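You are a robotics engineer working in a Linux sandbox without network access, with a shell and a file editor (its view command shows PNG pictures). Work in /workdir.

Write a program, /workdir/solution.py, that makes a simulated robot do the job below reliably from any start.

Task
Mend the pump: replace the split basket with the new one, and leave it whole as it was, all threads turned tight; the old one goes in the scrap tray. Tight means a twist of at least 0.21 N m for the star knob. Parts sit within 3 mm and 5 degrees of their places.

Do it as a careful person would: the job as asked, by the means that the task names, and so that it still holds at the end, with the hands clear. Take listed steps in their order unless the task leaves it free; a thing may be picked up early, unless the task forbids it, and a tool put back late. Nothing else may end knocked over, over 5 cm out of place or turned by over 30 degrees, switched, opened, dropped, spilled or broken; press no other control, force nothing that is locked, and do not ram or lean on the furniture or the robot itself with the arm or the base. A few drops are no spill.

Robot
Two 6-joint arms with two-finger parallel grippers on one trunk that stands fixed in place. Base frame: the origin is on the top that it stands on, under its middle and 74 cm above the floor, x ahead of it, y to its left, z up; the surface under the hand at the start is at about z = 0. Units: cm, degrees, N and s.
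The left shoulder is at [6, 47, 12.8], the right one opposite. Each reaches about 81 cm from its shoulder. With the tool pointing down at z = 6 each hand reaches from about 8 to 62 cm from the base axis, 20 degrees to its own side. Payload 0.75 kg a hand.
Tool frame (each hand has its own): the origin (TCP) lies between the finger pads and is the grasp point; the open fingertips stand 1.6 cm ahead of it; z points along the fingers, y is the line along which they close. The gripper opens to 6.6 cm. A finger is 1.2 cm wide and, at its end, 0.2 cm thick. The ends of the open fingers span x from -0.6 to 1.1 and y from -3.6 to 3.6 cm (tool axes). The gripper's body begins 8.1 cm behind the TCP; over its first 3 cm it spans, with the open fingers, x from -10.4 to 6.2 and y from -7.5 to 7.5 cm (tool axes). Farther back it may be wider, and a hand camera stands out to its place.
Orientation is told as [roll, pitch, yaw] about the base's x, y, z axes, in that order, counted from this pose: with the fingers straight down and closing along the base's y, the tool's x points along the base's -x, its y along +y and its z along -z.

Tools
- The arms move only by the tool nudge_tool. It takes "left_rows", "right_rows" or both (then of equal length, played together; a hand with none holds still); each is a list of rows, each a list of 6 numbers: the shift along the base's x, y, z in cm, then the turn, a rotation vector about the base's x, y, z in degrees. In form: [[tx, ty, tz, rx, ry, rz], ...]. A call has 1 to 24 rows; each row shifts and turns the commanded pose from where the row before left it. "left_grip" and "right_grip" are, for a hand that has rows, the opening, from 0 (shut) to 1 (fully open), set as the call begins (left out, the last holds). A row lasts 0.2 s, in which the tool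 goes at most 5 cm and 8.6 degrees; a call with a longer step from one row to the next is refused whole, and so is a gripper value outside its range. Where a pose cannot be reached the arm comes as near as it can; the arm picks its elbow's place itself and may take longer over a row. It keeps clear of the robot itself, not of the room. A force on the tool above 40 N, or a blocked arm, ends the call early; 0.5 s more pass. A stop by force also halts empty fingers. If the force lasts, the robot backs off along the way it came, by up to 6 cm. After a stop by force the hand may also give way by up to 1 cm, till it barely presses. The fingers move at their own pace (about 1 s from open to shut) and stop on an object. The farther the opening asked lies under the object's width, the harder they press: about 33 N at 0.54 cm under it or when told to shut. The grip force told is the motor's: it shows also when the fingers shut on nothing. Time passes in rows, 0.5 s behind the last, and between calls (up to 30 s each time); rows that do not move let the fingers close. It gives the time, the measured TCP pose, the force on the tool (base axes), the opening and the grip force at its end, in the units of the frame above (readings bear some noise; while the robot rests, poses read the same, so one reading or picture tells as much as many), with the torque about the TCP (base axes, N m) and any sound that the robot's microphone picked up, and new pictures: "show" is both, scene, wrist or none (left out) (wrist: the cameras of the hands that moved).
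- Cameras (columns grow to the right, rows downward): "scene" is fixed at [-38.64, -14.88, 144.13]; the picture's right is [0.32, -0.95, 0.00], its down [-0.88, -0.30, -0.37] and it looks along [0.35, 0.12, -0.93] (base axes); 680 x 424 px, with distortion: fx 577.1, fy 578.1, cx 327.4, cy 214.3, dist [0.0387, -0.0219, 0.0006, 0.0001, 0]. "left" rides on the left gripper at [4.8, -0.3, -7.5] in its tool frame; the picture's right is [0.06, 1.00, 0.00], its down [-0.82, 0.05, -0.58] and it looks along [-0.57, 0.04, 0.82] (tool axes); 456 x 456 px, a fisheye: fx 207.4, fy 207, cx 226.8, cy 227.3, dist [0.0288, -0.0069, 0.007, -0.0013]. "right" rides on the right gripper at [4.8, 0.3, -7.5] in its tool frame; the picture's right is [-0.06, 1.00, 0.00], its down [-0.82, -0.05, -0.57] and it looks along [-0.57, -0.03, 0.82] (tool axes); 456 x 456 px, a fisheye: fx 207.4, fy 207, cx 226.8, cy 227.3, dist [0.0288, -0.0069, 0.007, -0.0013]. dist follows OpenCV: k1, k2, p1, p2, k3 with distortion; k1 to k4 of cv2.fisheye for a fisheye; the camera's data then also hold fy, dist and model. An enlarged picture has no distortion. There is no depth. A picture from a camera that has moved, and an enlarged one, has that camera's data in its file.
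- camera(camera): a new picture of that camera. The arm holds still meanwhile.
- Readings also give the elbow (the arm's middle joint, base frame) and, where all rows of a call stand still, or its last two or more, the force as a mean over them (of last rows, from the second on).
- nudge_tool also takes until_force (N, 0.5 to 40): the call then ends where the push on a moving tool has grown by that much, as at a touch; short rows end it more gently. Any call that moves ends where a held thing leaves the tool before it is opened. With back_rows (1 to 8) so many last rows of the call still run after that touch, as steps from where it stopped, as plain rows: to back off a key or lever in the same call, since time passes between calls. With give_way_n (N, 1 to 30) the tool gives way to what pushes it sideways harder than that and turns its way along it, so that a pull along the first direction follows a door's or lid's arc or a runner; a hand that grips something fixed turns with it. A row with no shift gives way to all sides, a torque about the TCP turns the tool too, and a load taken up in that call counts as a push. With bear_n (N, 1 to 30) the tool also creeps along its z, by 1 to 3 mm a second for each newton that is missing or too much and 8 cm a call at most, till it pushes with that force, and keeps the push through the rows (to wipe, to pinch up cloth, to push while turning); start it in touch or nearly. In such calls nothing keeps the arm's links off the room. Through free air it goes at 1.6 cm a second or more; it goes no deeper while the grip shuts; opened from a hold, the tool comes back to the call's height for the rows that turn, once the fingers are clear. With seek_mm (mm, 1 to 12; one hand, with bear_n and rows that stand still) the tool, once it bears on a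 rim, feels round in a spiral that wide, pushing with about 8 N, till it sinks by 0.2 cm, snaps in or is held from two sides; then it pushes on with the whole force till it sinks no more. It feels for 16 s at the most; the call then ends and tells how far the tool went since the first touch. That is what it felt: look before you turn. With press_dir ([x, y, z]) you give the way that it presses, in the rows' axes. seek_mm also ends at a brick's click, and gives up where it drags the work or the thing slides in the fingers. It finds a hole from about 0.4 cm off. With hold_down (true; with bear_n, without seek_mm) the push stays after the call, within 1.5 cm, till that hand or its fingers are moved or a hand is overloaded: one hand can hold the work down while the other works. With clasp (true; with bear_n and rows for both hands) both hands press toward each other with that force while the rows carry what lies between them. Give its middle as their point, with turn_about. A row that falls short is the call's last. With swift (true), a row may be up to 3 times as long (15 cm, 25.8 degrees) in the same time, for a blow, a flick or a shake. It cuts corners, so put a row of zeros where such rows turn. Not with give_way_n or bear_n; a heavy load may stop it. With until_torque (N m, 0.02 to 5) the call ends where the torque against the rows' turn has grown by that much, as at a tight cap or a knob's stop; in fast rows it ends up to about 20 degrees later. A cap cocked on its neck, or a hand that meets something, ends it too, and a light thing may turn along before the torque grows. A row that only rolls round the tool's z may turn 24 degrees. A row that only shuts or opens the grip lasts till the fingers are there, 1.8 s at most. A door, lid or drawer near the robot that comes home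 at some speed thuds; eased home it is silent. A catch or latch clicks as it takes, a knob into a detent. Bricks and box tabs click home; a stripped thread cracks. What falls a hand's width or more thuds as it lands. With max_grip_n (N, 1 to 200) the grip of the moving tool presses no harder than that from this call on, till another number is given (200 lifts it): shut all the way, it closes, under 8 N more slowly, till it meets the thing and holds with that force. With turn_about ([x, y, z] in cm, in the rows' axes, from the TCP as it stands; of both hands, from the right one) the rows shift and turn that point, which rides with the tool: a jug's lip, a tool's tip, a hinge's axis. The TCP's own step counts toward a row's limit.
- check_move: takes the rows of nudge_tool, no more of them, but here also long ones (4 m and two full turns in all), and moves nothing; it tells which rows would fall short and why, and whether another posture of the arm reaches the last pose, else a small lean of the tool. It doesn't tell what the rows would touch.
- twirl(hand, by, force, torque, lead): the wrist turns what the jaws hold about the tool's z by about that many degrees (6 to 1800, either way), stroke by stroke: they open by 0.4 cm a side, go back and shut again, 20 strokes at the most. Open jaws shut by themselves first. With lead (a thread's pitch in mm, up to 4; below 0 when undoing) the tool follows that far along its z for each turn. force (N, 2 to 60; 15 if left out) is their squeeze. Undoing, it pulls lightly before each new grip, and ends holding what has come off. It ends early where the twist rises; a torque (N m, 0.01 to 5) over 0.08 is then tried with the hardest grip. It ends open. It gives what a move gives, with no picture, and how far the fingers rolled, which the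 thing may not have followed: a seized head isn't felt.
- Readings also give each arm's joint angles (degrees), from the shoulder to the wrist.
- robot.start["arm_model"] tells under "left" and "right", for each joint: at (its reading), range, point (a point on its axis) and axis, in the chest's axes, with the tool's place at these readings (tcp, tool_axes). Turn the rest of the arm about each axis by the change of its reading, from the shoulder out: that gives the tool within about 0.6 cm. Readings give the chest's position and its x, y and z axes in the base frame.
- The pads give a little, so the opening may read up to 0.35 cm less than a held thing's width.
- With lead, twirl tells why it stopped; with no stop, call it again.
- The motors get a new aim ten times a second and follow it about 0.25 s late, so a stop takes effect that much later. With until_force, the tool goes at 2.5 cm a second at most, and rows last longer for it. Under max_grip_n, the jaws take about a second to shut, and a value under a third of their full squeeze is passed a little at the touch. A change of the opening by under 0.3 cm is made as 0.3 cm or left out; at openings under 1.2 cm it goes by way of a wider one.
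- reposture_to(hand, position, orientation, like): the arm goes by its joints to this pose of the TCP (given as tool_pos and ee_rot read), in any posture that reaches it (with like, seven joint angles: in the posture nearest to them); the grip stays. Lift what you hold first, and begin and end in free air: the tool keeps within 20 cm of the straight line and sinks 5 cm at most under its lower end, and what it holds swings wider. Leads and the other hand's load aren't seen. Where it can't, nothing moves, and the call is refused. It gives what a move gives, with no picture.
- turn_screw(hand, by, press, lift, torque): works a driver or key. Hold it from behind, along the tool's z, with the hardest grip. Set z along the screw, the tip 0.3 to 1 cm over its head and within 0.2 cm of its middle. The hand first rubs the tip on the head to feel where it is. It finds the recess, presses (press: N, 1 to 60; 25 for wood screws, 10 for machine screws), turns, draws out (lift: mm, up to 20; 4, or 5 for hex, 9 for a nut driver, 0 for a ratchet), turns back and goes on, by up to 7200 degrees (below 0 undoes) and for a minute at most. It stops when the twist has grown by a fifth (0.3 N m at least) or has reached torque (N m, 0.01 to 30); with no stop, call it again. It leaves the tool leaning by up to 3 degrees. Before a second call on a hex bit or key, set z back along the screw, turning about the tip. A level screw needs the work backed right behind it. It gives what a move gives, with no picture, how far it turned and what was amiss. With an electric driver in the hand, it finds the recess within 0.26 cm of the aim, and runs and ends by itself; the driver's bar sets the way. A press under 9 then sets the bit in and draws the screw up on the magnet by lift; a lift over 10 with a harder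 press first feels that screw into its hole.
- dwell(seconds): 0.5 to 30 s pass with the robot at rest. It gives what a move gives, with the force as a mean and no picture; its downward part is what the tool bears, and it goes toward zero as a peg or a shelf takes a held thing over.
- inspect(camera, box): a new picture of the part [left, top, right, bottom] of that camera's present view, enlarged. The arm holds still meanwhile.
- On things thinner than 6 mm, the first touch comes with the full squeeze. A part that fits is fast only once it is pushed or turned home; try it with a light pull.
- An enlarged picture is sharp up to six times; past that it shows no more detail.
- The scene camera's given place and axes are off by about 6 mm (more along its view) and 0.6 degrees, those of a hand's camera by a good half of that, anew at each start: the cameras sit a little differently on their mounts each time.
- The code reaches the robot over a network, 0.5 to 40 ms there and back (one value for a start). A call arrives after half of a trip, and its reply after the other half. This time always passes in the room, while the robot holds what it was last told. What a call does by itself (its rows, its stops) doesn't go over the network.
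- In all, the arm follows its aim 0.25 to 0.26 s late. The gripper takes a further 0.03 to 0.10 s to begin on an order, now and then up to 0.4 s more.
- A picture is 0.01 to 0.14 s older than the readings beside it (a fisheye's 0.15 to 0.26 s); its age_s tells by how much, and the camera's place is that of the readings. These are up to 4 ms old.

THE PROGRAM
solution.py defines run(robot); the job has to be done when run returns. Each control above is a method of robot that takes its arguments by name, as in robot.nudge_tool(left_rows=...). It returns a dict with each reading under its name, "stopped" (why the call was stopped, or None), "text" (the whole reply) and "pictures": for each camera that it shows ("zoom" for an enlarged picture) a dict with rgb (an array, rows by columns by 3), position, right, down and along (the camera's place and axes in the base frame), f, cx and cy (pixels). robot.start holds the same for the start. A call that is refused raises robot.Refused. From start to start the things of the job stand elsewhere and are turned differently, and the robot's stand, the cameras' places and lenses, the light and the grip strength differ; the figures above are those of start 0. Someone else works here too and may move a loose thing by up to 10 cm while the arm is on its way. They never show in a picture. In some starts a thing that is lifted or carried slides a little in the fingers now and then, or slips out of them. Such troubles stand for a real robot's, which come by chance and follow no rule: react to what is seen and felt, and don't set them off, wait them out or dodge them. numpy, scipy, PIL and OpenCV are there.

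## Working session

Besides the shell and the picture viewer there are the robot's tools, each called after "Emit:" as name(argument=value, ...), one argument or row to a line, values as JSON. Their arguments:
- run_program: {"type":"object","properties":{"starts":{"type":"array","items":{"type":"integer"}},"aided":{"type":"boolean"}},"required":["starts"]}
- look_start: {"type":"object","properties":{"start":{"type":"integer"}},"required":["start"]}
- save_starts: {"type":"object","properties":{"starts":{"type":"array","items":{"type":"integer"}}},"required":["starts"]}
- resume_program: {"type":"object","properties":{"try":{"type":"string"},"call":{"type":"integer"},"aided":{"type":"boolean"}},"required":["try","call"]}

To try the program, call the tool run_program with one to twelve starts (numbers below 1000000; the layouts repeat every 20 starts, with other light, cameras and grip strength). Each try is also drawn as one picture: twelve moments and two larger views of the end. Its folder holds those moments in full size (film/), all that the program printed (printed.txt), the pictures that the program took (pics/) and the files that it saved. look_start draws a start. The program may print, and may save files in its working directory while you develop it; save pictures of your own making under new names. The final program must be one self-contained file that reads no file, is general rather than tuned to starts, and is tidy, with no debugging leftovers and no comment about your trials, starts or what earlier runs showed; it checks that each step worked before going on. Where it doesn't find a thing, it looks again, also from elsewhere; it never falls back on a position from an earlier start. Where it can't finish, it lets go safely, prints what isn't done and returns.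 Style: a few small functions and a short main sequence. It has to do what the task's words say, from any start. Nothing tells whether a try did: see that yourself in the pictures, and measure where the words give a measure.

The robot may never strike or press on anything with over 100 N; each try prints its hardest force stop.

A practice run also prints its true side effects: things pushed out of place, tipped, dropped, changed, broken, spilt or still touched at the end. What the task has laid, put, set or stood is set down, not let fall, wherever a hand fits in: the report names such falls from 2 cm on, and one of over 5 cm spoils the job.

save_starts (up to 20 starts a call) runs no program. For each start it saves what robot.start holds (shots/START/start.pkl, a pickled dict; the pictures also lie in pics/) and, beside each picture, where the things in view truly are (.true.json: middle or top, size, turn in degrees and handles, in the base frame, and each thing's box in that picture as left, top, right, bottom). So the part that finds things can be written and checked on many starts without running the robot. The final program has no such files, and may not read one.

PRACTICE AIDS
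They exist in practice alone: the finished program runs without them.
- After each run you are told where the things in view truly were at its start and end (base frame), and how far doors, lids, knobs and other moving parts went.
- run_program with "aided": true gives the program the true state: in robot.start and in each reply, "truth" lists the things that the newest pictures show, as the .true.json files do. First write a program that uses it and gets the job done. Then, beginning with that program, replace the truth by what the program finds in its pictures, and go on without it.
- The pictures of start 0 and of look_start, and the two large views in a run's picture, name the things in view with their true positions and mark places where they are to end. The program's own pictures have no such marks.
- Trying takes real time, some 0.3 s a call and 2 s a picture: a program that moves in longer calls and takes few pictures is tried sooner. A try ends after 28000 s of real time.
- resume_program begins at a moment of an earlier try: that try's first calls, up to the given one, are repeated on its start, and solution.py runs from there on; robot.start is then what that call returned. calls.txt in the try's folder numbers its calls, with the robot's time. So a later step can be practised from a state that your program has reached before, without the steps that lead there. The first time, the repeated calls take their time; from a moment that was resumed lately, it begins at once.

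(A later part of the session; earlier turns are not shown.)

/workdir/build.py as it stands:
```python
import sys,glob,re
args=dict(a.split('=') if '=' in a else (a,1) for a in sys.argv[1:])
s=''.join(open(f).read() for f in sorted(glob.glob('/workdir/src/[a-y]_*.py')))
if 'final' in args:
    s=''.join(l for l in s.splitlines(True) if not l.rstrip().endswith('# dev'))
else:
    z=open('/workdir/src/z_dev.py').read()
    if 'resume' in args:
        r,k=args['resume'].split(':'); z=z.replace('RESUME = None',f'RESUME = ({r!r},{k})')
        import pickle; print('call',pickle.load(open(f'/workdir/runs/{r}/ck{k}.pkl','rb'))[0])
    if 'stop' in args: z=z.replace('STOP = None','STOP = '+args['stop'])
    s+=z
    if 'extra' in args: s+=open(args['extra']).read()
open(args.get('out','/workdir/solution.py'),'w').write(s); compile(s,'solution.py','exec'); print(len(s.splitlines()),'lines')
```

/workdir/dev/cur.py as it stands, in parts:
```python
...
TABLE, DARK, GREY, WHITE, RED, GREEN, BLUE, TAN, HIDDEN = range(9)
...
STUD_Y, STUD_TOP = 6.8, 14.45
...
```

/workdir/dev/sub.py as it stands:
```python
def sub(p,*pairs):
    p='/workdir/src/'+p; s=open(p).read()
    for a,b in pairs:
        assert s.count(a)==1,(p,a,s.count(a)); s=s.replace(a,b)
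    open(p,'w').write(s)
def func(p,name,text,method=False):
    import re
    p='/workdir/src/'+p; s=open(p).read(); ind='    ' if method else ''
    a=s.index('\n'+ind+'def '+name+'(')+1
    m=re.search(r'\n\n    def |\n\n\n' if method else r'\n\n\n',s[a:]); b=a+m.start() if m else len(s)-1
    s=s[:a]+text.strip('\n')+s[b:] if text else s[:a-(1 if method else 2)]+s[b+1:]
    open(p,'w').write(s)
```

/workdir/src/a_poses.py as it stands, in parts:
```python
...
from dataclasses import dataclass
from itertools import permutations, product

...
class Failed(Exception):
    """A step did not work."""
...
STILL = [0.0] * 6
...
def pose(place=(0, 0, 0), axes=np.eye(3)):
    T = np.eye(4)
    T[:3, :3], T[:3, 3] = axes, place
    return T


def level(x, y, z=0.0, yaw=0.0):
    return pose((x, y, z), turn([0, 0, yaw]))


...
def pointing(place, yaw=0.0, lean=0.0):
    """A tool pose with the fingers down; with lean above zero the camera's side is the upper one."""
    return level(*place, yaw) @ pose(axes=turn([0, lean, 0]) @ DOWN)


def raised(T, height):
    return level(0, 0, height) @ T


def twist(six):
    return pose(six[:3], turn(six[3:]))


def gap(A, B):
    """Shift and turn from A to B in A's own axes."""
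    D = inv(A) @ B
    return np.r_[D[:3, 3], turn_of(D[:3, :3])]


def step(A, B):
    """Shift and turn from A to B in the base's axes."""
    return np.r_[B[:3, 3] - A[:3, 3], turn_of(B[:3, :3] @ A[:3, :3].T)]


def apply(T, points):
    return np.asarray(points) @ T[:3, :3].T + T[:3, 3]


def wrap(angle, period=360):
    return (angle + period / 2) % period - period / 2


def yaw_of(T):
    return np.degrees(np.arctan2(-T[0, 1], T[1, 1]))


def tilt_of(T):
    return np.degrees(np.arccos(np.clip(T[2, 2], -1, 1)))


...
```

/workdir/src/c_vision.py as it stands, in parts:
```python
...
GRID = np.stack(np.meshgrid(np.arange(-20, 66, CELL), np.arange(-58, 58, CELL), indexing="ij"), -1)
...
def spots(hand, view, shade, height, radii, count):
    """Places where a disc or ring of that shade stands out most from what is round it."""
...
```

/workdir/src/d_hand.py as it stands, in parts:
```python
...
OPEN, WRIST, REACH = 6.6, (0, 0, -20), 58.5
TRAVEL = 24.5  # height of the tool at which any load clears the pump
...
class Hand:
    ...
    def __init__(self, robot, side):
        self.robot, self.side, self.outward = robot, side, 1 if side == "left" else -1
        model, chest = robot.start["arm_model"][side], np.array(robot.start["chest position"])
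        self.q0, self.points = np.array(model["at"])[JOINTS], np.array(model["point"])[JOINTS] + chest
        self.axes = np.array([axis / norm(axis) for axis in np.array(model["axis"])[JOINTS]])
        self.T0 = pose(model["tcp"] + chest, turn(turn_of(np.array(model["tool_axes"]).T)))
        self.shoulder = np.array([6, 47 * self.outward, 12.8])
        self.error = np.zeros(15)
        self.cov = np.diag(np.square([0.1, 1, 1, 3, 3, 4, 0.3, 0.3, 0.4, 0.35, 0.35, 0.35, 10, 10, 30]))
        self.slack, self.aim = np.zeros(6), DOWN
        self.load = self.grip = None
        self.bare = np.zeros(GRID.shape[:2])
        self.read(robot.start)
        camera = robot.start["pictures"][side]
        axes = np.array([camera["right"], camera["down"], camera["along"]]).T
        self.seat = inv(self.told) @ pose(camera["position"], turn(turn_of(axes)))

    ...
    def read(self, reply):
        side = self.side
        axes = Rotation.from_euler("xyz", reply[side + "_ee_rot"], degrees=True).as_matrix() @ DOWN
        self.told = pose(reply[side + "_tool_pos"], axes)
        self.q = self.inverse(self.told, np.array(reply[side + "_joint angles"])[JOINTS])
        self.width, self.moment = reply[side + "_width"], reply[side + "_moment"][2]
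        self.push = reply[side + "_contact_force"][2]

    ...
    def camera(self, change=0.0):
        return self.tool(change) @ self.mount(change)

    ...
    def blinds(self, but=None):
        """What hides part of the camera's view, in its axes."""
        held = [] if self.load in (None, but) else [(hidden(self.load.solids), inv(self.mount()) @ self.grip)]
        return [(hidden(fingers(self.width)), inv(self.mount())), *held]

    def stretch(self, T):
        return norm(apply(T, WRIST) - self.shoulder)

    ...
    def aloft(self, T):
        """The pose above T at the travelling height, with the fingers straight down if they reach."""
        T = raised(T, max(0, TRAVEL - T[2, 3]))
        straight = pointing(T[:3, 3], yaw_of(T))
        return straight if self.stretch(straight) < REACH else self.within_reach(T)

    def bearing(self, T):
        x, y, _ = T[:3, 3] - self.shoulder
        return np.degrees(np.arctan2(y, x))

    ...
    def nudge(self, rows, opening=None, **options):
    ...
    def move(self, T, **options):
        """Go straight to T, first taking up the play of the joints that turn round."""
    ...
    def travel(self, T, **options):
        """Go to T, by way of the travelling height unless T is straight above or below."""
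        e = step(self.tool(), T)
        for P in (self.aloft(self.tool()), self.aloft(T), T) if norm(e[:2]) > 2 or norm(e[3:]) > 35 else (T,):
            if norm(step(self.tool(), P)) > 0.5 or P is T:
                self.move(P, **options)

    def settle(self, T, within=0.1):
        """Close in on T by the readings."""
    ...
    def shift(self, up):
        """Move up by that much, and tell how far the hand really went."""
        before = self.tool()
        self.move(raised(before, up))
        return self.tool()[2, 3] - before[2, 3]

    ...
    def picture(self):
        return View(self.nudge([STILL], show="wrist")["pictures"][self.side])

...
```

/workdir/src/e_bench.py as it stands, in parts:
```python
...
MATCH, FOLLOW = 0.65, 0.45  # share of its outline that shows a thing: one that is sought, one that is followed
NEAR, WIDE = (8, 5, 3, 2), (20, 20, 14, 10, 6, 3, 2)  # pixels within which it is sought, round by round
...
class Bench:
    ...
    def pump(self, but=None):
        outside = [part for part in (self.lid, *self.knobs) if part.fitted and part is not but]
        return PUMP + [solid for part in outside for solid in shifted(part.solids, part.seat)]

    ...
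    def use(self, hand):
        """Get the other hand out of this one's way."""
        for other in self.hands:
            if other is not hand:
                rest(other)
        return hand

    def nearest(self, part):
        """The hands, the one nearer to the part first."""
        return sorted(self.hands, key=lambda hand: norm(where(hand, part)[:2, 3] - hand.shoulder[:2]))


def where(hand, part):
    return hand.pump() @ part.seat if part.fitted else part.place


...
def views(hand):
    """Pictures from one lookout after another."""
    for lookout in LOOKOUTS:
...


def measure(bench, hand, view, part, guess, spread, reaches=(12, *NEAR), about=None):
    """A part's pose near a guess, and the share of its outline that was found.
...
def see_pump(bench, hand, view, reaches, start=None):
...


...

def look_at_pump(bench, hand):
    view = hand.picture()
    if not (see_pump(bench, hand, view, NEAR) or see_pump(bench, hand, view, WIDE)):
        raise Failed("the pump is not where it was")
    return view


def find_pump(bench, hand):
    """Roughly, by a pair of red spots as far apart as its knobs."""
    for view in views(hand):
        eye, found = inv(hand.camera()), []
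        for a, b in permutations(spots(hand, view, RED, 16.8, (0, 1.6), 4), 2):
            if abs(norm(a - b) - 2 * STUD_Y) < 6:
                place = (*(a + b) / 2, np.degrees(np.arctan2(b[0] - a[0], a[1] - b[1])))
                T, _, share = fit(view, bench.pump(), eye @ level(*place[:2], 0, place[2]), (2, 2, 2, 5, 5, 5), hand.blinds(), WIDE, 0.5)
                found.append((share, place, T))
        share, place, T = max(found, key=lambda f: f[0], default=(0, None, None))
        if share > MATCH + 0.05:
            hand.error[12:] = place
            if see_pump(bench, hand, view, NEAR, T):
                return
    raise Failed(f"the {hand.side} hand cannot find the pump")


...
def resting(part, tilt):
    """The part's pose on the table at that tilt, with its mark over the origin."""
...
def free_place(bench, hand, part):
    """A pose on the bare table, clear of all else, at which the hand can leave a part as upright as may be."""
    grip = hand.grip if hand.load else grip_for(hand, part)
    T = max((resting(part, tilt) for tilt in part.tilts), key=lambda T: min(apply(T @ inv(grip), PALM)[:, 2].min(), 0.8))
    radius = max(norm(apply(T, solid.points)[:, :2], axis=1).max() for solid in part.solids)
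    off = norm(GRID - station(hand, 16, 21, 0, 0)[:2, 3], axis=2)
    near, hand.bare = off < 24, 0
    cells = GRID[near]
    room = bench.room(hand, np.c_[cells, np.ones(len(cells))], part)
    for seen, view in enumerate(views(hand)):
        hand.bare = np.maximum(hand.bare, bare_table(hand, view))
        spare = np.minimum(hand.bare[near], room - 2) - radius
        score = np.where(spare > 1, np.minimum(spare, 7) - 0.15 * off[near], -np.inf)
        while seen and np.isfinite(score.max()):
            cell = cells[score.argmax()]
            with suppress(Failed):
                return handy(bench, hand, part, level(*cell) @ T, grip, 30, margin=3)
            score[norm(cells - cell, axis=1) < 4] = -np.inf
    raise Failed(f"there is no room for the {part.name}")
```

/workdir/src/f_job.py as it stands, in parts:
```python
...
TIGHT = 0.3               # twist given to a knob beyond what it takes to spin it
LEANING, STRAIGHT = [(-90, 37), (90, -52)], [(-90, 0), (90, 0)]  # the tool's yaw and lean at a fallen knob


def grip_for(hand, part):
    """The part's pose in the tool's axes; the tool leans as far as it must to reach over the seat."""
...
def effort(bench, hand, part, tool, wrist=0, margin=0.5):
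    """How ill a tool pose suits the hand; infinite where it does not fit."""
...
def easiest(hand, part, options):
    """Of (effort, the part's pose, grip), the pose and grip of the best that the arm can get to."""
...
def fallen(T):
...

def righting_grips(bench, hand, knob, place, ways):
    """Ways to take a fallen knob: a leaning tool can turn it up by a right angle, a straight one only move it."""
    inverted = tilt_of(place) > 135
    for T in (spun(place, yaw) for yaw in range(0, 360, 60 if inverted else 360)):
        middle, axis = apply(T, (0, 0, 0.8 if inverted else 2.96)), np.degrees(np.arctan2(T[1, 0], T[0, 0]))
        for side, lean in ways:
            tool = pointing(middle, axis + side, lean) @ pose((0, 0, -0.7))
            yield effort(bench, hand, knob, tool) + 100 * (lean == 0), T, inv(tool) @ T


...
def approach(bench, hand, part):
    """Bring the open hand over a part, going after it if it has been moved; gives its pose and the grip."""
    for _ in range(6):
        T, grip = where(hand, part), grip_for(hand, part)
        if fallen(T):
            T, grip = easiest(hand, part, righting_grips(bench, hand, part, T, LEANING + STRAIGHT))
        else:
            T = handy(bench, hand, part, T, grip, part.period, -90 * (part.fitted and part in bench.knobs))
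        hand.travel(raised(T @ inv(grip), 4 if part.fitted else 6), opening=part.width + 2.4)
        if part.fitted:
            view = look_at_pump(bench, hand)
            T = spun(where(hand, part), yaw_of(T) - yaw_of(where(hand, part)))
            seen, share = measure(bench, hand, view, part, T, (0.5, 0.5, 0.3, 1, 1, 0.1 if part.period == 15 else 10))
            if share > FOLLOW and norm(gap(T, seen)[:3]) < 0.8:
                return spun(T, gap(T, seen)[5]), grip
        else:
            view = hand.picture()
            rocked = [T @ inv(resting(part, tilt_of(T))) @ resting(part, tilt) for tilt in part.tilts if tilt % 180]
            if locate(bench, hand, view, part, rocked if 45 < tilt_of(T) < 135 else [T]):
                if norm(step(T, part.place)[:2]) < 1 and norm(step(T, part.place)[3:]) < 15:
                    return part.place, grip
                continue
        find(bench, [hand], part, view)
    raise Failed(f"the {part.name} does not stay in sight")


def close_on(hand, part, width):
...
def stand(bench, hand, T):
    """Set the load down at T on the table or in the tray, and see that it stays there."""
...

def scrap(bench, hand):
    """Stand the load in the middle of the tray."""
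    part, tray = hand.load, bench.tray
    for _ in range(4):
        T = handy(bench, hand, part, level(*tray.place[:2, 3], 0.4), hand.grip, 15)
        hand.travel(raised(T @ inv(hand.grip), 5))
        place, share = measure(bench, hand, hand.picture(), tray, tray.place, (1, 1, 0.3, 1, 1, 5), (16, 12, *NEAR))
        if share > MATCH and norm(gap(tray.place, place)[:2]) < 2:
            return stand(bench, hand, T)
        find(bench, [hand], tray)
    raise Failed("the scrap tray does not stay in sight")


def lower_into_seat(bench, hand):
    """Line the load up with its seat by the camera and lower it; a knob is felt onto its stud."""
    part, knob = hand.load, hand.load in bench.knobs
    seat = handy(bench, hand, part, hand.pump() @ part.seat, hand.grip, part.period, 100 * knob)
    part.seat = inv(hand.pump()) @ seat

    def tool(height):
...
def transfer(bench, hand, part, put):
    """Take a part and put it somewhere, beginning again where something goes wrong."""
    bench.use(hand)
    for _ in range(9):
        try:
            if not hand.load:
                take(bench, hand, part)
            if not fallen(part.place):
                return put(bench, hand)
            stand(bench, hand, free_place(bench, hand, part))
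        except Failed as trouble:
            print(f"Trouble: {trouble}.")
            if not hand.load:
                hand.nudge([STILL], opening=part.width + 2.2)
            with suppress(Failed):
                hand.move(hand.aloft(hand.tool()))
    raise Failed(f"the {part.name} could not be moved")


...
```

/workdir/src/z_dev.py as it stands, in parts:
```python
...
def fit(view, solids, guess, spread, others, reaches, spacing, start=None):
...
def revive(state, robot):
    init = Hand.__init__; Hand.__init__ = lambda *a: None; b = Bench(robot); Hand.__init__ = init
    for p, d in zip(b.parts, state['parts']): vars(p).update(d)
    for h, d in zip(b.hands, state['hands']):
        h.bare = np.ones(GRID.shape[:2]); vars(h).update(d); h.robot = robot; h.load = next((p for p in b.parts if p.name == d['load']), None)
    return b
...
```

```bash
cd /workdir && cat > /tmp/e6.py <<'EOF'
exec(open('/workdir/dev/sub.py').read())
sub('d_hand.py',('''        self.load = self.grip = None
''','''        self.load, self.grip, self.makeshift = None, None, False
'''))
func('e_bench.py','guesses','''
def guesses(bench, hand, view, part, floors):
    """Poses in which a part may rest, at those heights, on patches of its colour."""
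    shade, height, radii = part.mark
    others = [where(hand, knob)[:2, 3] for knob in bench.knobs if part in bench.knobs and knob is not part]
    last = 0 if part.place is None else yaw_of(part.place)
    for floor, tilt in product(floors, part.tilts):
        T, span = raised(resting(part, tilt), floor), 360 if tilt % 180 else min(part.period, 180)
        yaws = [last + yaw for yaw in range(-180, 180, 10 if part is bench.lid else 30) if wrap(yaw, span) == yaw]
        for spot in spots(hand, view, shade, apply(T, (0, 0, height))[2], radii, 3):
            if all(norm(spot - other) > 3.3 for other in others):
                yield from (level(*spot, 0, yaw) @ T for yaw in yaws)
''')
func('e_bench.py','locate','''
def locate(bench, hand, view, part, candidates, reaches=(12, *NEAR), askew=False):
    """Note the part's place if the picture shows it near one of the candidate poses."""
    spread = (*((2, 2, 1.5, 12, 12) if askew else (1, 1, 0.4, 1, 1)), 0.1 if part.period == 15 else 12)
    found = [(guess, *measure(bench, hand, view, part, guess, spread, reaches)) for guess in candidates]
    guess, T, share = max(found, key=lambda f: f[2], default=(None, None, 0))
    if share > MATCH:
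        part.place = T if askew else pose(T[:3, 3], spun(guess, step(guess, T)[5])[:3, :3])
        part.fitted = False
    return share > MATCH
''')
func('e_bench.py','find','''
def find(bench, hands, part, missed_in=None):
    """Look for a part from one place after another; one that has gone missing may lie askew or on the pump."""
    for hand in hands:
        for view in chain([missed_in] if missed_in else [], views(bench.use(hand))):
            reaches = WIDE if view is missed_in else (12, *NEAR)
            if locate(bench, hand, view, part, guesses(bench, hand, view, part, [0]), reaches):
                return
            if missed_in and locate(bench, hand, view, part, guesses(bench, hand, view, part, [1, 13]), WIDE, True):
                return
    raise Failed(f"the {part.name} is not to be found")
''')
func('e_bench.py','look_at_pump','''
def look_at_pump(bench, hand):
    view = hand.picture()
    if not (see_pump(bench, hand, view, NEAR) or see_pump(bench, hand, view, WIDE)):
        find_pump(bench, hand, [hand.error[12:] + (x, y, 0) for x, y in product(range(-10, 11, 4), repeat=2)])
        raise Failed("the pump was not where it had been")
    return view
''')
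func('e_bench.py','find_pump','''
def find_pump(bench, hand, places=()):
    """Roughly: at one of those places, or by a pair of red spots as far apart as its knobs."""
    for view in views(hand):
        pairs = permutations(spots(hand, view, RED, 16.8, (0, 1.6), 4), 2)
        spotted = [(*(a + b) / 2, np.degrees(np.arctan2(b[0] - a[0], a[1] - b[1])))
                   for a, b in pairs if abs(norm(a - b) - 2 * STUD_Y) < 6]
        for x, y, yaw in (*spotted, *places):
            guess = inv(hand.camera()) @ level(x, y, 0, yaw)
            T, _, share = fit(view, bench.pump(), guess, (2, 2, 2, 5, 5, 5), hand.blinds(), WIDE, 0.5)
            if share > MATCH + 0.05:
                hand.error[12:] = x, y, yaw
                hand.cov[12:, 12:] += np.diag([100, 100, 900])
                if see_pump(bench, hand, view, NEAR, T):
                    return
    raise Failed(f"the {hand.side} hand cannot find the pump")
''')
sub('d_hand.py',('0.35, 0.35, 0.35, 10, 10, 30]','0.35, 0.35, 0.35, 0, 0, 0]'))
sub('a_poses.py',('import permutations, product','import chain, permutations, product'))
sub('e_bench.py',('grip = hand.grip if hand.load else grip_for(hand, part)','grip = hand.grip if hand.load else proper_grip(hand, part)'),
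('return handy(bench, hand, part, level(*cell) @ T, grip, 30, margin=3)','return handy(bench, hand, part, level(*cell) @ T, grip, 30, parking=True)'))
s=open('/workdir/src/f_job.py').read()
s=s.replace('''LEANING, STRAIGHT = [(-90, 37), (90, -52)], [(-90, 0), (90, 0)]  # the tool's yaw and lean at a fallen knob
''','')
open('/workdir/src/f_job.py','w').write(s)
func('f_job.py','grip_for','''
def grip_at(part, tilt, yaw, lean):
    """The pose of a part resting at that tilt, in the axes of a tool that takes it with that yaw and lean."""
    T = resting(part, tilt)
    middle = apply(T, (0, 0, {0: part.hold, 180: 0.8}.get(tilt, 2.96)))  # a fallen knob's stem or head
    return inv(pointing(middle, yaw, lean) @ pose((0, 0, -0.7 if tilt else 0))) @ T


def proper_grip(hand, part):
    """The grip for fitting a part; for a basket the tool leans as far as it must to reach over the pot."""
    for lean in range(0, 40, 5):
        grip = grip_at(part, 0, 0, -lean)
        over = level(*(hand.pump() @ part.seat)[:2, 3], TRAVEL - part.hold)
        if part.period > 15 or hand.stretch(spun(over, hand.bearing(over)) @ inv(grip)) < REACH - 0.5:
            break
    return grip
''')
func('f_job.py','righting_grips','''
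def grips(bench, hand, part, place, makeshift=False):
    """Ways to take a part, as (effort, its pose, grip).

    A fallen knob is taken with a lean, so that it can be turned up by a right angle.
    Makeshift grips only serve to move a part out of a tight spot.
    """
    tilt = min(part.tilts, key=lambda tilt: abs(tilt - tilt_of(place)))
    ways = [(-90, 37), (90, -52)] if tilt else []
    if makeshift:
        ways = product((-90, 90) if tilt else (0, 180), (-25, 0, 25))
    for grip in [grip_at(part, tilt, *way) for way in ways] or [proper_grip(hand, part)]:
        for yaw in range(0, 360, 360 if tilt % 180 else part.period):
            T = place @ level(0, 0, 0, yaw)
            yield effort(bench, hand, part, T @ inv(grip), -90 * (part.fitted and part in bench.knobs)), T, grip


def choose_grip(bench, hand, part):
    place = where(hand, part)
    try:
        hand.makeshift = fallen(place)
        return easiest(hand, part, grips(bench, hand, part, place))
    except Failed:
        hand.makeshift = True
        return easiest(hand, part, [] if part.fitted else grips(bench, hand, part, place, True))
''')
func('f_job.py','handy','''
def handy(bench, hand, part, place, grip, period, wrist=0, parking=False):
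    """The part's place, turned by the multiple of period that suits the hand putting it there."""
    options = []
    for T in (spun(place, yaw) for yaw in range(0, 360, period)):
        cost = effort(bench, hand, part, T @ inv(grip), wrist, 2 if parking else 0.5)
        if parking and cost < np.inf:
            cost += min(option[0] for option in grips(bench, hand, part, T))
        options.append((cost, T, grip))
    return easiest(hand, part, options)[0]
''')
sub('f_job.py',('''        T, grip = where(hand, part), grip_for(hand, part)
        if fallen(T):
            T, grip = easiest(hand, part, righting_grips(bench, hand, part, T, LEANING + STRAIGHT))
        else:
            T = handy(bench, hand, part, T, grip, part.period, -90 * (part.fitted and part in bench.knobs))
''','''        T, grip = choose_grip(bench, hand, part)
'''),
('''    for _ in range(9):
        try:''','''    for attempt in range(9):
        try:'''),
('if not fallen(part.place):','if not hand.makeshift:'),
('''            print(f"Trouble: {trouble}.")
''','''            print(f"Trouble: {trouble}.")
            hand.makeshift |= attempt % 3 == 2
'''))
func('f_job.py','scrap','''
def scrap(bench, hand):
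    """Stand the load in the middle of the tray, and see that the tray is still round it."""
    part, tray = hand.load, bench.tray

    def check_tray():
        view, before = hand.picture(), tray.place
        if not locate(bench, hand, view, tray, [before], (16, 12, *NEAR)):
            find(bench, [hand], tray)
        if norm(step(before, tray.place)[:2]) > 2:
            raise Failed("the scrap tray was not where it had been")

    T = handy(bench, hand, part, level(*tray.place[:2, 3], 0.4), hand.grip, 15)
    hand.travel(raised(T @ inv(hand.grip), 5))
    check_tray()
    stand(bench, hand, T)
    check_tray()
''')
s=open('/workdir/src/z_dev.py').read().replace('grip_for','proper_grip').replace("h.bare = np.ones(GRID.shape[:2]);","h.bare = np.ones(GRID.shape[:2]); h.makeshift = False;")
open('/workdir/src/z_dev.py','w').write(s)
EOF
python3 /tmp/e6.py; cat > dev/x_drop.py <<'EOF'

_steps0 = _steps
def _steps(bench):
    S = list(_steps0(bench))
    yield from S[:3]
    rng = np.random.default_rng(int(abs(bench.hands[0].seat[0, 3]) * 1e5))
    def trial(k):
        hand = bench.use(bench.nearest(bench.lid)[0]) if k == 0 else D['hand']; D['hand'] = hand
        part = bench.lid
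        place, grip = approach(bench, hand, part)
        T = place @ inv(grip); hand.settle(raised(T, 2.2), 0.2); hand.settle(T); close_on(hand, part, part.width)
        hand.shift(3); part.place, part.fitted = place, False
        A = hand.aloft(hand.tool()); up = rng.uniform(0.3, 1.0)
        hand.move(hand.tool() @ twist(up * gap(hand.tool(), A)))
        hand.nudge([[*rng.normal(0, 0.15, 2), 0.3, 0, 0, 0]] * 2, opening=1.7); hand.nudge([STILL], opening=3.7); hand.move(hand.aloft(hand.tool())); hand.picture()
        t = [t for t in D['truth'] if t['name'] == 'strainer lid']
        print('drop', k, '%.1f' % (hand.tool()[2, 3] - T[2, 3]), 'up %.2f' % up, t and (t[0]['centre'], t[0]['tilt'], t[0]['yaw']))
        transfer(bench, hand, part, install)
    for k in range(4):
        yield 'drop', lambda k=k: trial(k)
EOF
python3 build.py extra=dev/x_drop.py
```

```text
1220 lines
```

Emit:
run_program(
  starts=[40,43,45,49],
  aided=true,
)

```text
start 40: the program ran to its end; ended at 517 s after 472 calls; force stops 0; side effects: none; picture: runs/028_start40/film.png
truly, at the start (base frame, cm): new basket middle [4.8, 16.5, 4.0], turned -175.0 degrees; strainer lid middle [16.0, -1.0, 14.4], turned -90.0 degrees; star knob middle [16.0, 5.8, 15.1], turned -90.0 degrees; star knob middle [16.0, -7.8, 15.1], turned -90.0 degrees; poolpump scrap top [10.4, -25.5, 0.4], turned -95.0 degrees; pool pump middle [26.4, -1.0, 7.3], turned -90.0 degrees; pool pump leaflet middle [39.7, 31.5, 13.3], turned -88.0 degrees; scrap tray middle [10.4, -25.5, 1.4], turned -95.0 degrees
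truly, at the end (base frame, cm): new basket middle [4.8, 16.5, 4.0], turned -175.0 degrees; strainer lid middle [16.1, -0.9, 14.4], turned -90.0 degrees; star knob middle [19.0, 22.6, 1.8], turned 0.0 degrees; star knob middle [26.8, -36.8, 1.8], turned -90.0 degrees; poolpump scrap top [10.4, -25.5, 0.4], turned -95.0 degrees; pool pump leaflet middle [39.7, 31.5, 13.3], turned -88.0 degrees; scrap tray middle [10.4, -25.5, 1.4], turned -95.0 degrees; garden sliding door middle [41.7, 76.3, 39.4], slid to 125.0 (shut 0.0, open 125.0)
truly, parts that move: garden sliding door slides from 0 (shut) to 1250 (open) mm: 1250 at the start, 1250 to 1250 on the way, 1250 at the end
drop 0 7.5 up 0.54 ([16.0, -0.9, 14.4], 0, -91.0)
drop 1 7.2 up 0.34 ([16.1, -0.6, 16.5], 0, -91.0)
drop 2 7.5 up 0.46 ([16.1, -0.8, 14.4], 0, -90.0)
drop 3 7.3 up 0.30 ([16.0, -0.9, 14.4], 0, -90.0)
The pump is mended.
t 516 cpu 18 calls 472 pics 54

start 43: the program ran to its end; ended at 525 s after 473 calls; force stops 0; side effects: none; picture: runs/028_start43/film.png
truly, at the start (base frame, cm): new basket middle [27.9, 27.8, 4.0], turned 133.0 degrees; strainer lid middle [26.0, 4.0, 14.4], turned -90.0 degrees; star knob middle [26.0, 10.8, 15.1], turned -90.0 degrees; star knob middle [26.0, -2.8, 15.1], turned -90.0 degrees; poolpump scrap top [33.8, -20.9, 0.4], turned -72.0 degrees; pool pump middle [36.4, 4.0, 7.3], turned -90.0 degrees; scrap tray middle [33.8, -20.9, 1.4], turned -72.0 degrees; pool pump leaflet middle [55.1, 38.1, 13.3], turned -93.0 degrees
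truly, at the end (base frame, cm): new basket middle [27.9, 27.8, 4.0], turned 133.0 degrees; strainer lid middle [26.1, 4.1, 14.4], turned -90.0 degrees; star knob middle [15.6, 30.3, 1.8], turned 31.0 degrees; star knob middle [14.9, -21.2, 1.8], turned 1.0 degrees; poolpump scrap top [33.8, -20.9, 0.4], turned -72.0 degrees; scrap tray middle [33.8, -20.9, 1.4], turned -72.0 degrees; pool pump leaflet middle [55.1, 38.1, 13.3], turned -93.0 degrees
drop 0 7.3 up 0.74 ([26.0, 3.7, 16.5], 0, -90.0)
drop 1 7.3 up 0.77 ([25.9, 3.9, 14.4], 0, -90.0)
drop 2 7.7 up 0.89 ([26.1, 4.0, 14.4], 0, -90.0)
drop 3 7.8 up 0.90 ([25.9, 3.9, 14.4], 0, -90.0)
Trouble: the lid slipped out of the fingers.
The pump is mended.
t 525 cpu 19 calls 473 pics 55

start 45: the program ran to its end; ended at 547 s after 494 calls; force stops 0; side effects: none; picture: runs/028_start45/film.png
truly, at the start (base frame, cm): new basket middle [9.6, 12.2, 4.0], turned -49.0 degrees; strainer lid middle [26.0, -6.0, 14.4], turned -90.0 degrees; star knob middle [26.0, 0.8, 15.1], turned -90.0 degrees; star knob middle [26.0, -12.8, 15.1], turned -90.0 degrees; poolpump scrap top [30.5, -38.0, 0.4], turned -74.0 degrees; scrap tray middle [30.5, -38.0, 1.4], turned -74.0 degrees; garden sliding door middle [51.7, 71.3, 39.4], slid to 125.0 (shut 0.0, open 125.0); pool pump middle [36.4, -6.0, 7.3], turned -90.0 degrees; pool pump leaflet middle [56.9, 27.7, 13.3], turned -92.0 degrees
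truly, at the end (base frame, cm): new basket middle [9.6, 12.2, 4.0], turned -49.0 degrees; strainer lid middle [26.0, -6.1, 14.4], turned -90.0 degrees; star knob middle [18.8, 24.4, 1.8], turned -151.0 degrees; star knob middle [18.0, -25.2, 1.8], turned 90.0 degrees; poolpump scrap top [30.5, -38.0, 0.4], turned -74.0 degrees; scrap tray middle [30.5, -38.0, 1.4], turned -74.0 degrees; pool pump leaflet middle [56.9, 27.7, 13.3], turned -92.0 degrees; pool pump middle [36.4, -6.0, 7.3], turned -90.0 degrees; garden sliding door middle [51.7, 71.3, 39.4], slid to 125.0 (shut 0.0, open 125.0)
truly, parts that move: garden sliding door slides from 0 (shut) to 1250 (open) mm: 1250 at the start, 1250 to 1250 on the way, 1250 at the end
drop 0 7.3 up 0.34 ([26.0, -6.1, 14.4], 0, -89.0)
drop 1 7.3 up 0.64 ([27.0, -5.9, 16.3], 20, -90.0)
Trouble: the lid slipped out of the fingers.
drop 2 7.4 up 0.57 ([26.0, -6.0, 14.4], 0, -90.0)
drop 3 8.0 up 0.98 ([26.0, -6.0, 14.4], 0, -90.0)
The pump is mended.
t 547 cpu 35 calls 494 pics 57

start 49: the program ran to its end; ended at 527 s after 487 calls; force stops 0; side effects: none; picture: runs/028_start49/film.png
truly, at the start (base frame, cm): new basket middle [27.0, 36.4, 4.0], turned -112.0 degrees; strainer lid middle [26.0, 9.0, 14.4], turned -90.0 degrees; star knob middle [26.0, 15.8, 15.1], turned -90.0 degrees; star knob middle [26.0, 2.2, 15.1], turned -90.0 degrees; poolpump scrap top [15.9, -12.1, 0.4], turned -104.0 degrees; pool pump middle [36.4, 9.0, 7.3], turned -90.0 degrees; pool pump leaflet middle [54.9, 41.7, 13.3], turned -88.0 degrees
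truly, at the end (base frame, cm): new basket middle [27.0, 36.4, 4.0], turned -112.0 degrees; strainer lid middle [26.0, 8.9, 14.4], turned -90.0 degrees; star knob middle [35.0, 24.5, 1.8], turned 91.0 degrees; star knob middle [17.7, 27.8, 1.8], turned -59.0 degrees; poolpump scrap top [15.9, -12.1, 0.4], turned -104.0 degrees; pool pump leaflet middle [54.9, 41.7, 13.3], turned -88.0 degrees; scrap tray middle [15.9, -12.1, 1.4], turned -104.0 degrees; pool pump middle [36.4, 9.0, 7.3], turned -90.0 degrees
drop 0 7.0 up 0.63 ([26.0, 9.0, 14.4], 0, -90.0)
drop 1 7.2 up 0.46 ([26.3, 8.8, 15.5], 8, -93.0)
drop 2 7.2 up 0.32 ([26.0, 8.9, 14.4], 0, -91.0)
drop 3 7.5 up 0.84 ([26.1, 9.0, 14.4], 0, -90.0)
The pump is mended.
t 527 cpu 27 calls 487 pics 55
```

```bash
cd /workdir && for s in 43 45; do grep -B16 -A12 -m1 "slipped" runs/028_start$s/log.txt | cut -c1-190; echo; done; grep -B3 -A22 -m1 "find lid" runs/028_start49/log.txt | cut -c1-190
```

```text
 419 477.5   measure left lid -> (26.01 3.49 11.80 y-1 t0.1) 0.92 pic47 d [ 0.01  0.03  0.   -0.05 -0.1  -0.  ]
 421 479.3 settle ->  e [ 0.01 -0.02 -0.09  0.09  0.03  0.16]
 422 480.0 settle ->  e [ 0.03 -0.02  0.12 -0.32 -0.06  0.19]
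 423 481.1 close_on ->  w 1.32 (0.05 0.03 17.23 y0 t0.3)
 424 481.9 shift -> 3.24 
 429 487.0 transfer left lid
 429 487.0   take left lid
 429 487.0     approach left lid
 430 487.0       easiest -> (26.00 3.46 11.80 y-1 t0.0) (0.00 0.00 5.35 y-0 t0.0) tool (26.00 3.46 17.15 y-1 t0.0) q [65. 25. 67. -2. 90. 65.]
 432 488.5       locate lid pic49 1 [1.] (25.85 3.39 11.82 y-1 t0.0) tilt 0
 432 488.5        TRUE strainer lid [25.9, 3.9, 14.4] foot 11.8 yaw -90.0 tilt 0
 433 489.6     settle ->  e [ 0.03  0.05  0.09 -0.01  0.14  0.26]
 436 492.0     settle ->  e [-0.02 -0.04  0.21 -0.32 -0.25  0.1 ]
 437 493.1     close_on ->  w 1.32 (-0.12 -0.12 17.46 y0 t0.5)
 438 494.1     shift -> 2.86 
 440 496.0     !! stopped stopped in row 1 (left hand): the held thing left the tool; the commanded pose is now the measured one
 440 496.0     FAILED take the lid slipped out of the fingers
 442 498.3   take left lid
 442 498.3     approach left lid
 443 498.3       easiest -> (25.85 3.39 11.82 y-1 t0.0) (0.00 0.00 5.35 y-0 t0.0) tool (25.85 3.39 17.17 y-1 t0.0) q [65. 25. 67. -2. 91. 65.]
 445 499.8       locate lid pic50 1 [0.94] (25.98 3.47 11.80 y-1 t0.0) tilt 0
 445 499.8        TRUE strainer lid [26.0, 4.0, 14.4] foot 11.8 yaw -90.0 tilt 0
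 447 501.5     settle ->  e [ 0.08  0.17  0.11 -0.11  0.04  0.18]
 451 504.5     settle ->  e [-0.09 -0.01 -0.07  0.08  0.04 -0.18]
 452 505.6     close_on ->  w 1.32 (-0.03 0.00 17.17 y0 t0.2)
 453 506.5     shift -> 2.91 
 455 508.2     measure left lid -> (26.08 3.25 19.16 y-1 t0.5) 0.93 pic51 d [ 0.06 -0.01 -0.03 -0.06 -0.33  0.09]
 455 508.2     see_load -> True off [-0.03 -0.    0.03  0.06 -0.33 -0.09]
 455 508.2        TRUE strainer lid [26.2, 3.8, 21.8] foot 19.2 yaw -90.0 tilt 0

 365 425.8   take right lid
 365 425.8     approach right lid
 366 425.8       easiest -> (26.38 -6.48 11.80 y-1 t0.0) (0.00 0.00 5.35 y-0 t0.0) tool (26.38 -6.48 17.15 y-1 t0.0) q [63. 19. 75.  3. 85. 63.]
 368 427.4       locate lid pic35 1 [0.33] False
 368 427.4       find lid
 368 427.4         locate lid pic35 54 [0.15 0.14 0.14 0.14] False
 368 427.4         locate lid pic35 108 [0.89 0.89 0.88 0.41] (26.52 -6.35 13.79 y-1 t19.4) tilt 19
 368 427.4          TRUE strainer lid [27.0, -5.9, 16.3] foot 11.8 yaw -90.0 tilt 20
 369 427.4       easiest -> (26.52 -6.35 13.79 y-1 t19.4) (0.00 0.00 5.35 y-0 t0.0) tool (28.30 -6.39 18.83 y-1 t19.4) q [ 54.  29.  58.  19. 103.  57.]
 371 436.8       locate lid pic36 1 [0.96] (26.46 -6.43 13.68 y-1 t19.4) tilt 19
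 372 437.8     settle ->  e [ 0.1   0.06 -0.26 -0.17  0.4  -0.39]
 374 439.2     settle ->  e [-0.03 -0.05  0.07  0.2  -0.18  0.08]
 375 440.4     close_on ->  w 1.32 (1.81 -0.02 18.85 y-0 t19.1)
 375 440.4        TRUE strainer lid [27.0, -6.0, 16.3] foot 11.8 yaw -90.0 tilt 20
 376 441.3     shift -> 2.82 
 378 443.3     !! stopped stopped in row 1 (right hand): the held thing left the tool; the commanded pose is now the measured one
 378 443.3     FAILED take the lid slipped out of the fingers
 380 445.2   take right lid
 380 445.2     approach right lid
 381 445.2       easiest -> (26.46 -6.43 13.68 y-1 t19.4) (0.00 0.00 5.35 y-0 t0.0) tool (28.23 -6.47 18.73 y-1 t19.4) q [ 54.  28.  59.  19. 102.  57.]
 383 447.4       locate lid pic37 1 [0.18] False
 383 447.4       find lid
 383 447.4         locate lid pic37 54 [0.18 0.17 0.17 0.17] False
 383 447.4         locate lid pic37 108 [0.98 0.98 0.98 0.96] (28.44 -6.80 12.46 y-4 t10.1) tilt 10
 383 447.4          TRUE strainer lid [27.6, -6.2, 15.1] foot 11.3 yaw -94.0 tilt 11; split basket [26.0, -6.0, 10.7] foot 6.7 yaw -90.0 tilt 0
 384 447.4       easiest -> (28.44 -6.80 12.46 y-4 t10.1) (0.00 0.00 5.35 y-0 t0.0) tool (27.52 -6.63 17.73 y-4 t10.1) q [66. 18. 76. -7. 83. 71.]
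 386 459.2       locate lid pic38 1 [0.9] (28.46 -6.73 12.63 y-5 t10.1) tilt 10
 387 460.2     settle ->  e [-0.13 -0.02 -0.05 -0.15  0.05  0.12]
 389 461.8     settle ->  e [-0.   -0.05 -0.15  0.07  0.22 -0.35]

 359 417.1     approach left lid
 360 417.1       easiest -> (24.87 8.56 11.80 y-1 t0.0) (0.00 0.00 5.35 y-0 t0.0) tool (24.87 8.56 17.15 y-1 t0.0) q [64. 14. 83. -2. 81. 68.]
 362 418.6       locate lid pic35 1 [0.52] False
 362 418.6       find lid
 362 418.6         locate lid pic35 54 [0.27 0.27 0.25 0.23] False
 362 418.6         locate lid pic35 108 [0.91 0.91 0.91 0.53] (25.11 8.62 12.97 y-4 t8.4) tilt 8
 362 418.6          TRUE strainer lid [26.3, 8.8, 15.5] foot 11.8 yaw -93.0 tilt 8
 363 418.6       easiest -> (25.11 8.62 12.97 y-4 t8.4) (0.00 0.00 5.35 y-0 t0.0) tool (25.02 7.84 18.26 y-4 t8.4) q [66. 21. 71. -7. 94. 67.]
 365 429.0       locate lid pic36 1 [0.87] (25.15 8.61 12.96 y-4 t8.4) tilt 8
 366 430.0     settle ->  e [-0.02  0.01 -0.08  0.18  0.1  -0.08]
 368 431.5     settle ->  e [-0.   -0.06 -0.2  -0.21 -0.12 -0.1 ]
 369 432.6     close_on ->  w 1.32 (0.24 -0.67 18.01 y-3 t8.5)
 369 432.6        TRUE strainer lid [26.3, 8.7, 15.5] foot 11.8 yaw -93.0 tilt 8
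 370 433.4     shift -> 2.84 
 372 435.0     measure left lid -> (25.21 7.74 19.09 y-3 t1.0) 0.94 pic37 d [-0.03 -0.02  0.24 -0.17  0.7   0.19]
 372 435.0     see_load -> True off [-0.04 -0.   -0.24  0.17  0.7  -0.19]
 372 435.0        TRUE strainer lid [26.4, 8.2, 21.7] foot 19.0 yaw -93.0 tilt 1
 372 435.0   install left
 372 435.0     lower_into_seat left
 373 435.0       easiest -> (24.87 8.56 11.80 y-1 t0.0) (0.03 -0.02 5.11 y-0 t0.7) tool (24.84 8.57 16.91 y-1 t0.7) q [64. 14. 83. -3. 81. 68.]
 375 436.6       see_pump -> True q1.00 pic38 tool (0.01 0.10 21.70 y-1 t0.7)
 375 436.6       measure left lid -> (24.91 8.63 16.60 y-1 t0.4) 0.99 pic38 d [-0.    0.    0.   -0.02  0.28  0.04]
 375 436.6       see_load -> True off [-0.06  0.   -0.24  0.19  0.97 -0.22]
 375 436.6          TRUE strainer lid [26.1, 9.1, 19.2] foot 16.5 yaw -91.0 tilt 1
 379 439.8       settle ->  e [ 0.04 -0.01 -0.02  0.22 -0.03  0.09]
 380 440.5       see_pump -> True q0.97 pic39 tool (0.01 -0.03 19.24 y-0 t1.1)
```

```bash
cd /workdir && cat > dev/x_drop2.py <<'EOF'

_steps0 = _steps
def _steps(bench):
    S = list(_steps0(bench))
    yield from S[:4]
    rng = np.random.default_rng(int(abs(bench.hands[0].seat[0, 3]) * 1e5))
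    def trial(k):
        part = bench.lid
        hand = bench.use(bench.nearest(part)[0])
        if k == 0: D['home'] = part.place
        place, grip = approach(bench, hand, part)
        T = place @ inv(grip); hand.settle(raised(T, 2.2), 0.2); hand.settle(T); close_on(hand, part, part.width)
        hand.shift(3); part.place, part.fitted = place, False
        up = rng.uniform(10, 18); tilt = rng.normal(0, 6, 2)
        hand.move(raised(T, up) @ twist([0, 0, 0, *tilt, 0]))
        hand.nudge([[*rng.normal(0, 0.15, 2), 1, 0, 0, 0]] * 2, opening=1.7); hand.nudge([STILL], opening=3.7); hand.move(hand.aloft(hand.tool())); hand.picture()
        t = [t for t in D['truth'] if t['name'] == 'strainer lid']
        print('drop', k, 'up %.0f' % up, tilt.round(), place[:2, 3].round(1), t and (t[0]['centre'], t[0]['tilt'], t[0]['yaw']))
        transfer(bench, hand, part, lambda bench, hand: stand(bench, hand, handy(bench, hand, part, D['home'], hand.grip, 30, parking=True)))
    for k in range(6):
        yield 'drop', lambda k=k: trial(k)
EOF
python3 build.py extra=dev/x_drop2.py
```

```text
1221 lines
```

Emit:
run_program(
  starts=[44,48,51],
  aided=true,
)

```text
start 44: the program ran to its end; ended at 920 s after 659 calls; force stops 0; side effects: poolpump lid is still touched; picture: runs/029_start44/film.png
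truly, at the start (base frame, cm): new basket middle [29.7, 30.3, 4.0], turned 27.0 degrees; strainer lid middle [26.0, 4.0, 14.4], turned -90.0 degrees; star knob middle [26.0, 10.8, 15.1], turned -90.0 degrees; star knob middle [26.0, -2.8, 15.1], turned -90.0 degrees; poolpump scrap top [39.5, -26.5, 0.4], turned -94.0 degrees; pool pump middle [36.4, 4.0, 7.3], turned -90.0 degrees; pool pump leaflet middle [52.2, 38.8, 13.3], turned -75.0 degrees; scrap tray middle [39.5, -26.5, 1.4], turned -94.0 degrees
truly, at the end (base frame, cm): new basket middle [29.7, 30.3, 4.0], turned 27.0 degrees; strainer lid middle [5.7, 26.5, 30.2], turned 101.0 degrees; star knob middle [16.9, 30.3, 1.8], turned -59.0 degrees; star knob middle [16.0, -20.8, 1.8], turned -30.0 degrees; split basket middle [26.0, 4.0, 10.7], turned -90.0 degrees; poolpump scrap top [39.5, -26.5, 0.4], turned -94.0 degrees; scrap tray middle [39.5, -26.5, 1.4], turned -94.0 degrees
drop 0 up 11 [ 2. -6.] [ 2.  20.8] ([1.1, 19.7, 2.6], 0, 177.0)
drop 1 up 10 [-1. -5.] [ 2.1 20.6] ([2.1, 16.7, 2.6], 0, 171.0)
drop 2 up 14 [ 7. -2.] [ 2.1 20.7] ([1.2, 14.4, 2.6], 0, 171.0)
Trouble: there is no room for the lid.
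Trouble: there is no room for the lid.
Trouble: there is no room for the lid.
Trouble: there is no room for the lid.
Trouble: there is no room for the lid.
Trouble: there is no room for the lid.
Trouble: there is no room for the lid.
Trouble: there is no room for the lid.
Trouble: there is no room for the lid.
Stopped: the lid could not be moved. Not done: drop, drop, drop, drop.
t 920 cpu 34 calls 659 pics 111

start 48: the program ran to its end; ended at 676 s after 551 calls; force stops 0; side effects: none; picture: runs/029_start48/film.png
truly, at the start (base frame, cm): new basket middle [27.8, 17.1, 4.0], turned 2.0 degrees; strainer lid middle [21.0, -6.0, 14.4], turned -90.0 degrees; star knob middle [21.0, 0.8, 15.1], turned -90.0 degrees; star knob middle [21.0, -12.8, 15.1], turned -90.0 degrees; poolpump scrap top [33.6, -27.5, 0.4], turned -112.0 degrees; pool pump middle [31.4, -6.0, 7.3], turned -90.0 degrees; garden sliding door middle [46.7, 71.3, 39.4], slid to 125.0 (shut 0.0, open 125.0); scrap tray middle [33.6, -27.5, 1.4], turned -112.0 degrees; pool pump leaflet middle [52.7, 26.4, 13.3], turned -87.0 degrees
truly, at the end (base frame, cm): new basket middle [27.8, 17.1, 4.0], turned 2.0 degrees; strainer lid middle [-5.1, -24.0, 2.6], turned -34.0 degrees; star knob middle [13.5, 21.6, 1.8], turned 1.0 degrees; star knob middle [17.0, -25.3, 1.8], turned 59.0 degrees; split basket middle [21.0, -6.0, 10.7], turned -90.0 degrees; poolpump scrap top [33.6, -27.5, 0.4], turned -112.0 degrees; scrap tray middle [33.6, -27.5, 1.4], turned -112.0 degrees; pool pump leaflet middle [52.7, 26.4, 13.3], turned -87.0 degrees; garden sliding door middle [46.7, 71.3, 39.4], slid to 125.0 (shut 0.0, open 125.0); pool pump middle [31.4, -6.0, 7.3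], turned -90.0 degrees
truly, parts that move: garden sliding door slides from 0 (shut) to 1250 (open) mm: 1250 at the start, 1250 to 1250 on the way, 1250 at the end
drop 0 up 12 [5. 2.] [ -0.3 -21.4] ([0.9, -24.5, 2.6], 0, 20.0)
drop 1 up 15 [-8. -8.] [ -0.3 -21.4] ([-5.4, -10.9, 2.6], 0, -5.0)
drop 2 up 17 [-5. -9.] [ -0.3 -21.5] ([-5.1, -24.0, 2.6], 154, -34.0)
Trouble: the fingers did not close on the lid.
Trouble: the fingers did not close on the lid.
Trouble: the fingers did not close on the lid.
Trouble: the fingers did not close on the lid.
Trouble: the fingers did not close on the lid.
Trouble: the fingers did not close on the lid.
Trouble: the fingers did not close on the lid.
Trouble: the fingers did not close on the lid.
Trouble: the fingers did not close on the lid.
Stopped: the lid could not be moved. Not done: drop, drop, drop, drop.
t 676 cpu 45 calls 551 pics 66

start 51: the program ran to its end; ended at 975 s after 705 calls; force stops 0; side effects: poolpump lid broken; picture: runs/029_start51/film.png
truly, at the start (base frame, cm): new basket middle [27.9, 24.0, 4.0], turned -49.0 degrees; strainer lid middle [21.0, -1.0, 14.4], turned -90.0 degrees; star knob middle [21.0, 5.8, 15.1], turned -90.0 degrees; star knob middle [21.0, -7.8, 15.1], turned -90.0 degrees; poolpump scrap top [24.3, -26.0, 0.4], turned -121.0 degrees; pool pump middle [31.4, -1.0, 7.3], turned -90.0 degrees; scrap tray middle [24.3, -26.0, 1.4], turned -121.0 degrees; pool pump leaflet middle [48.4, 33.1, 13.3], turned -91.0 degrees
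truly, at the end (base frame, cm): new basket middle [27.9, 24.0, 4.0], turned -49.0 degrees; strainer lid middle [-985.0, 914.2, -6072.2], turned 88.0 degrees; star knob middle [13.0, 21.5, 1.8], turned 1.0 degrees; star knob middle [8.5, -10.1, 1.8], turned -77.0 degrees; split basket middle [21.0, -1.0, 10.7], turned -90.0 degrees; poolpump scrap top [24.6, -26.2, 0.4], turned -119.0 degrees; scrap tray middle [24.6, -26.2, 1.4], turned -119.0 degrees; pool pump leaflet middle [48.4, 33.1, 13.3], turned -91.0 degrees; garden sliding door middle [46.7, 76.3, 39.4], slid to 125.0 (shut 0.0, open 125.0)
truly, parts that move: garden sliding door slides from 0 (shut) to 1250 (open) mm: 1250 at the start, 1250 to 1250 on the way, 1250 at the end
drop 0 up 10 [-2.  1.] [ -3.3 -22.1] ([-4.6, -22.7, 2.6], 0, 13.0)
drop 1 up 17 [-3.  1.] [ -3.3 -22.2] ([-6.4, -25.2, 2.6], 0, -1.0)
drop 2 up 10 [-4.  4.] [ -3.3 -22.1] ([-4.3, -24.7, 2.6], 0, 122.0)
drop 3 up 16 [2. 6.] [ -3.4 -22. ] ([1.5, -26.3, 2.6], 0, -113.0)
drop 4 up 12 [-2. -9.] [ -3.3 -22.1] ([-6.3, -16.8, 2.6], 0, -163.0)
Trouble: there is no room for the lid.
Trouble: there is no room for the lid.
Trouble: there is no room for the lid.
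Trouble: there is no room for the lid.
Trouble: there is no room for the lid.
Trouble: there is no room for the lid.
Trouble: there is no room for the lid.
Trouble: the lid slipped out of the fingers.
Trouble: the right hand cannot get at the lid's place.
Stopped: the lid could not be moved. Not done: drop, drop.
t 975 cpu 92 calls 705 pics 115
```

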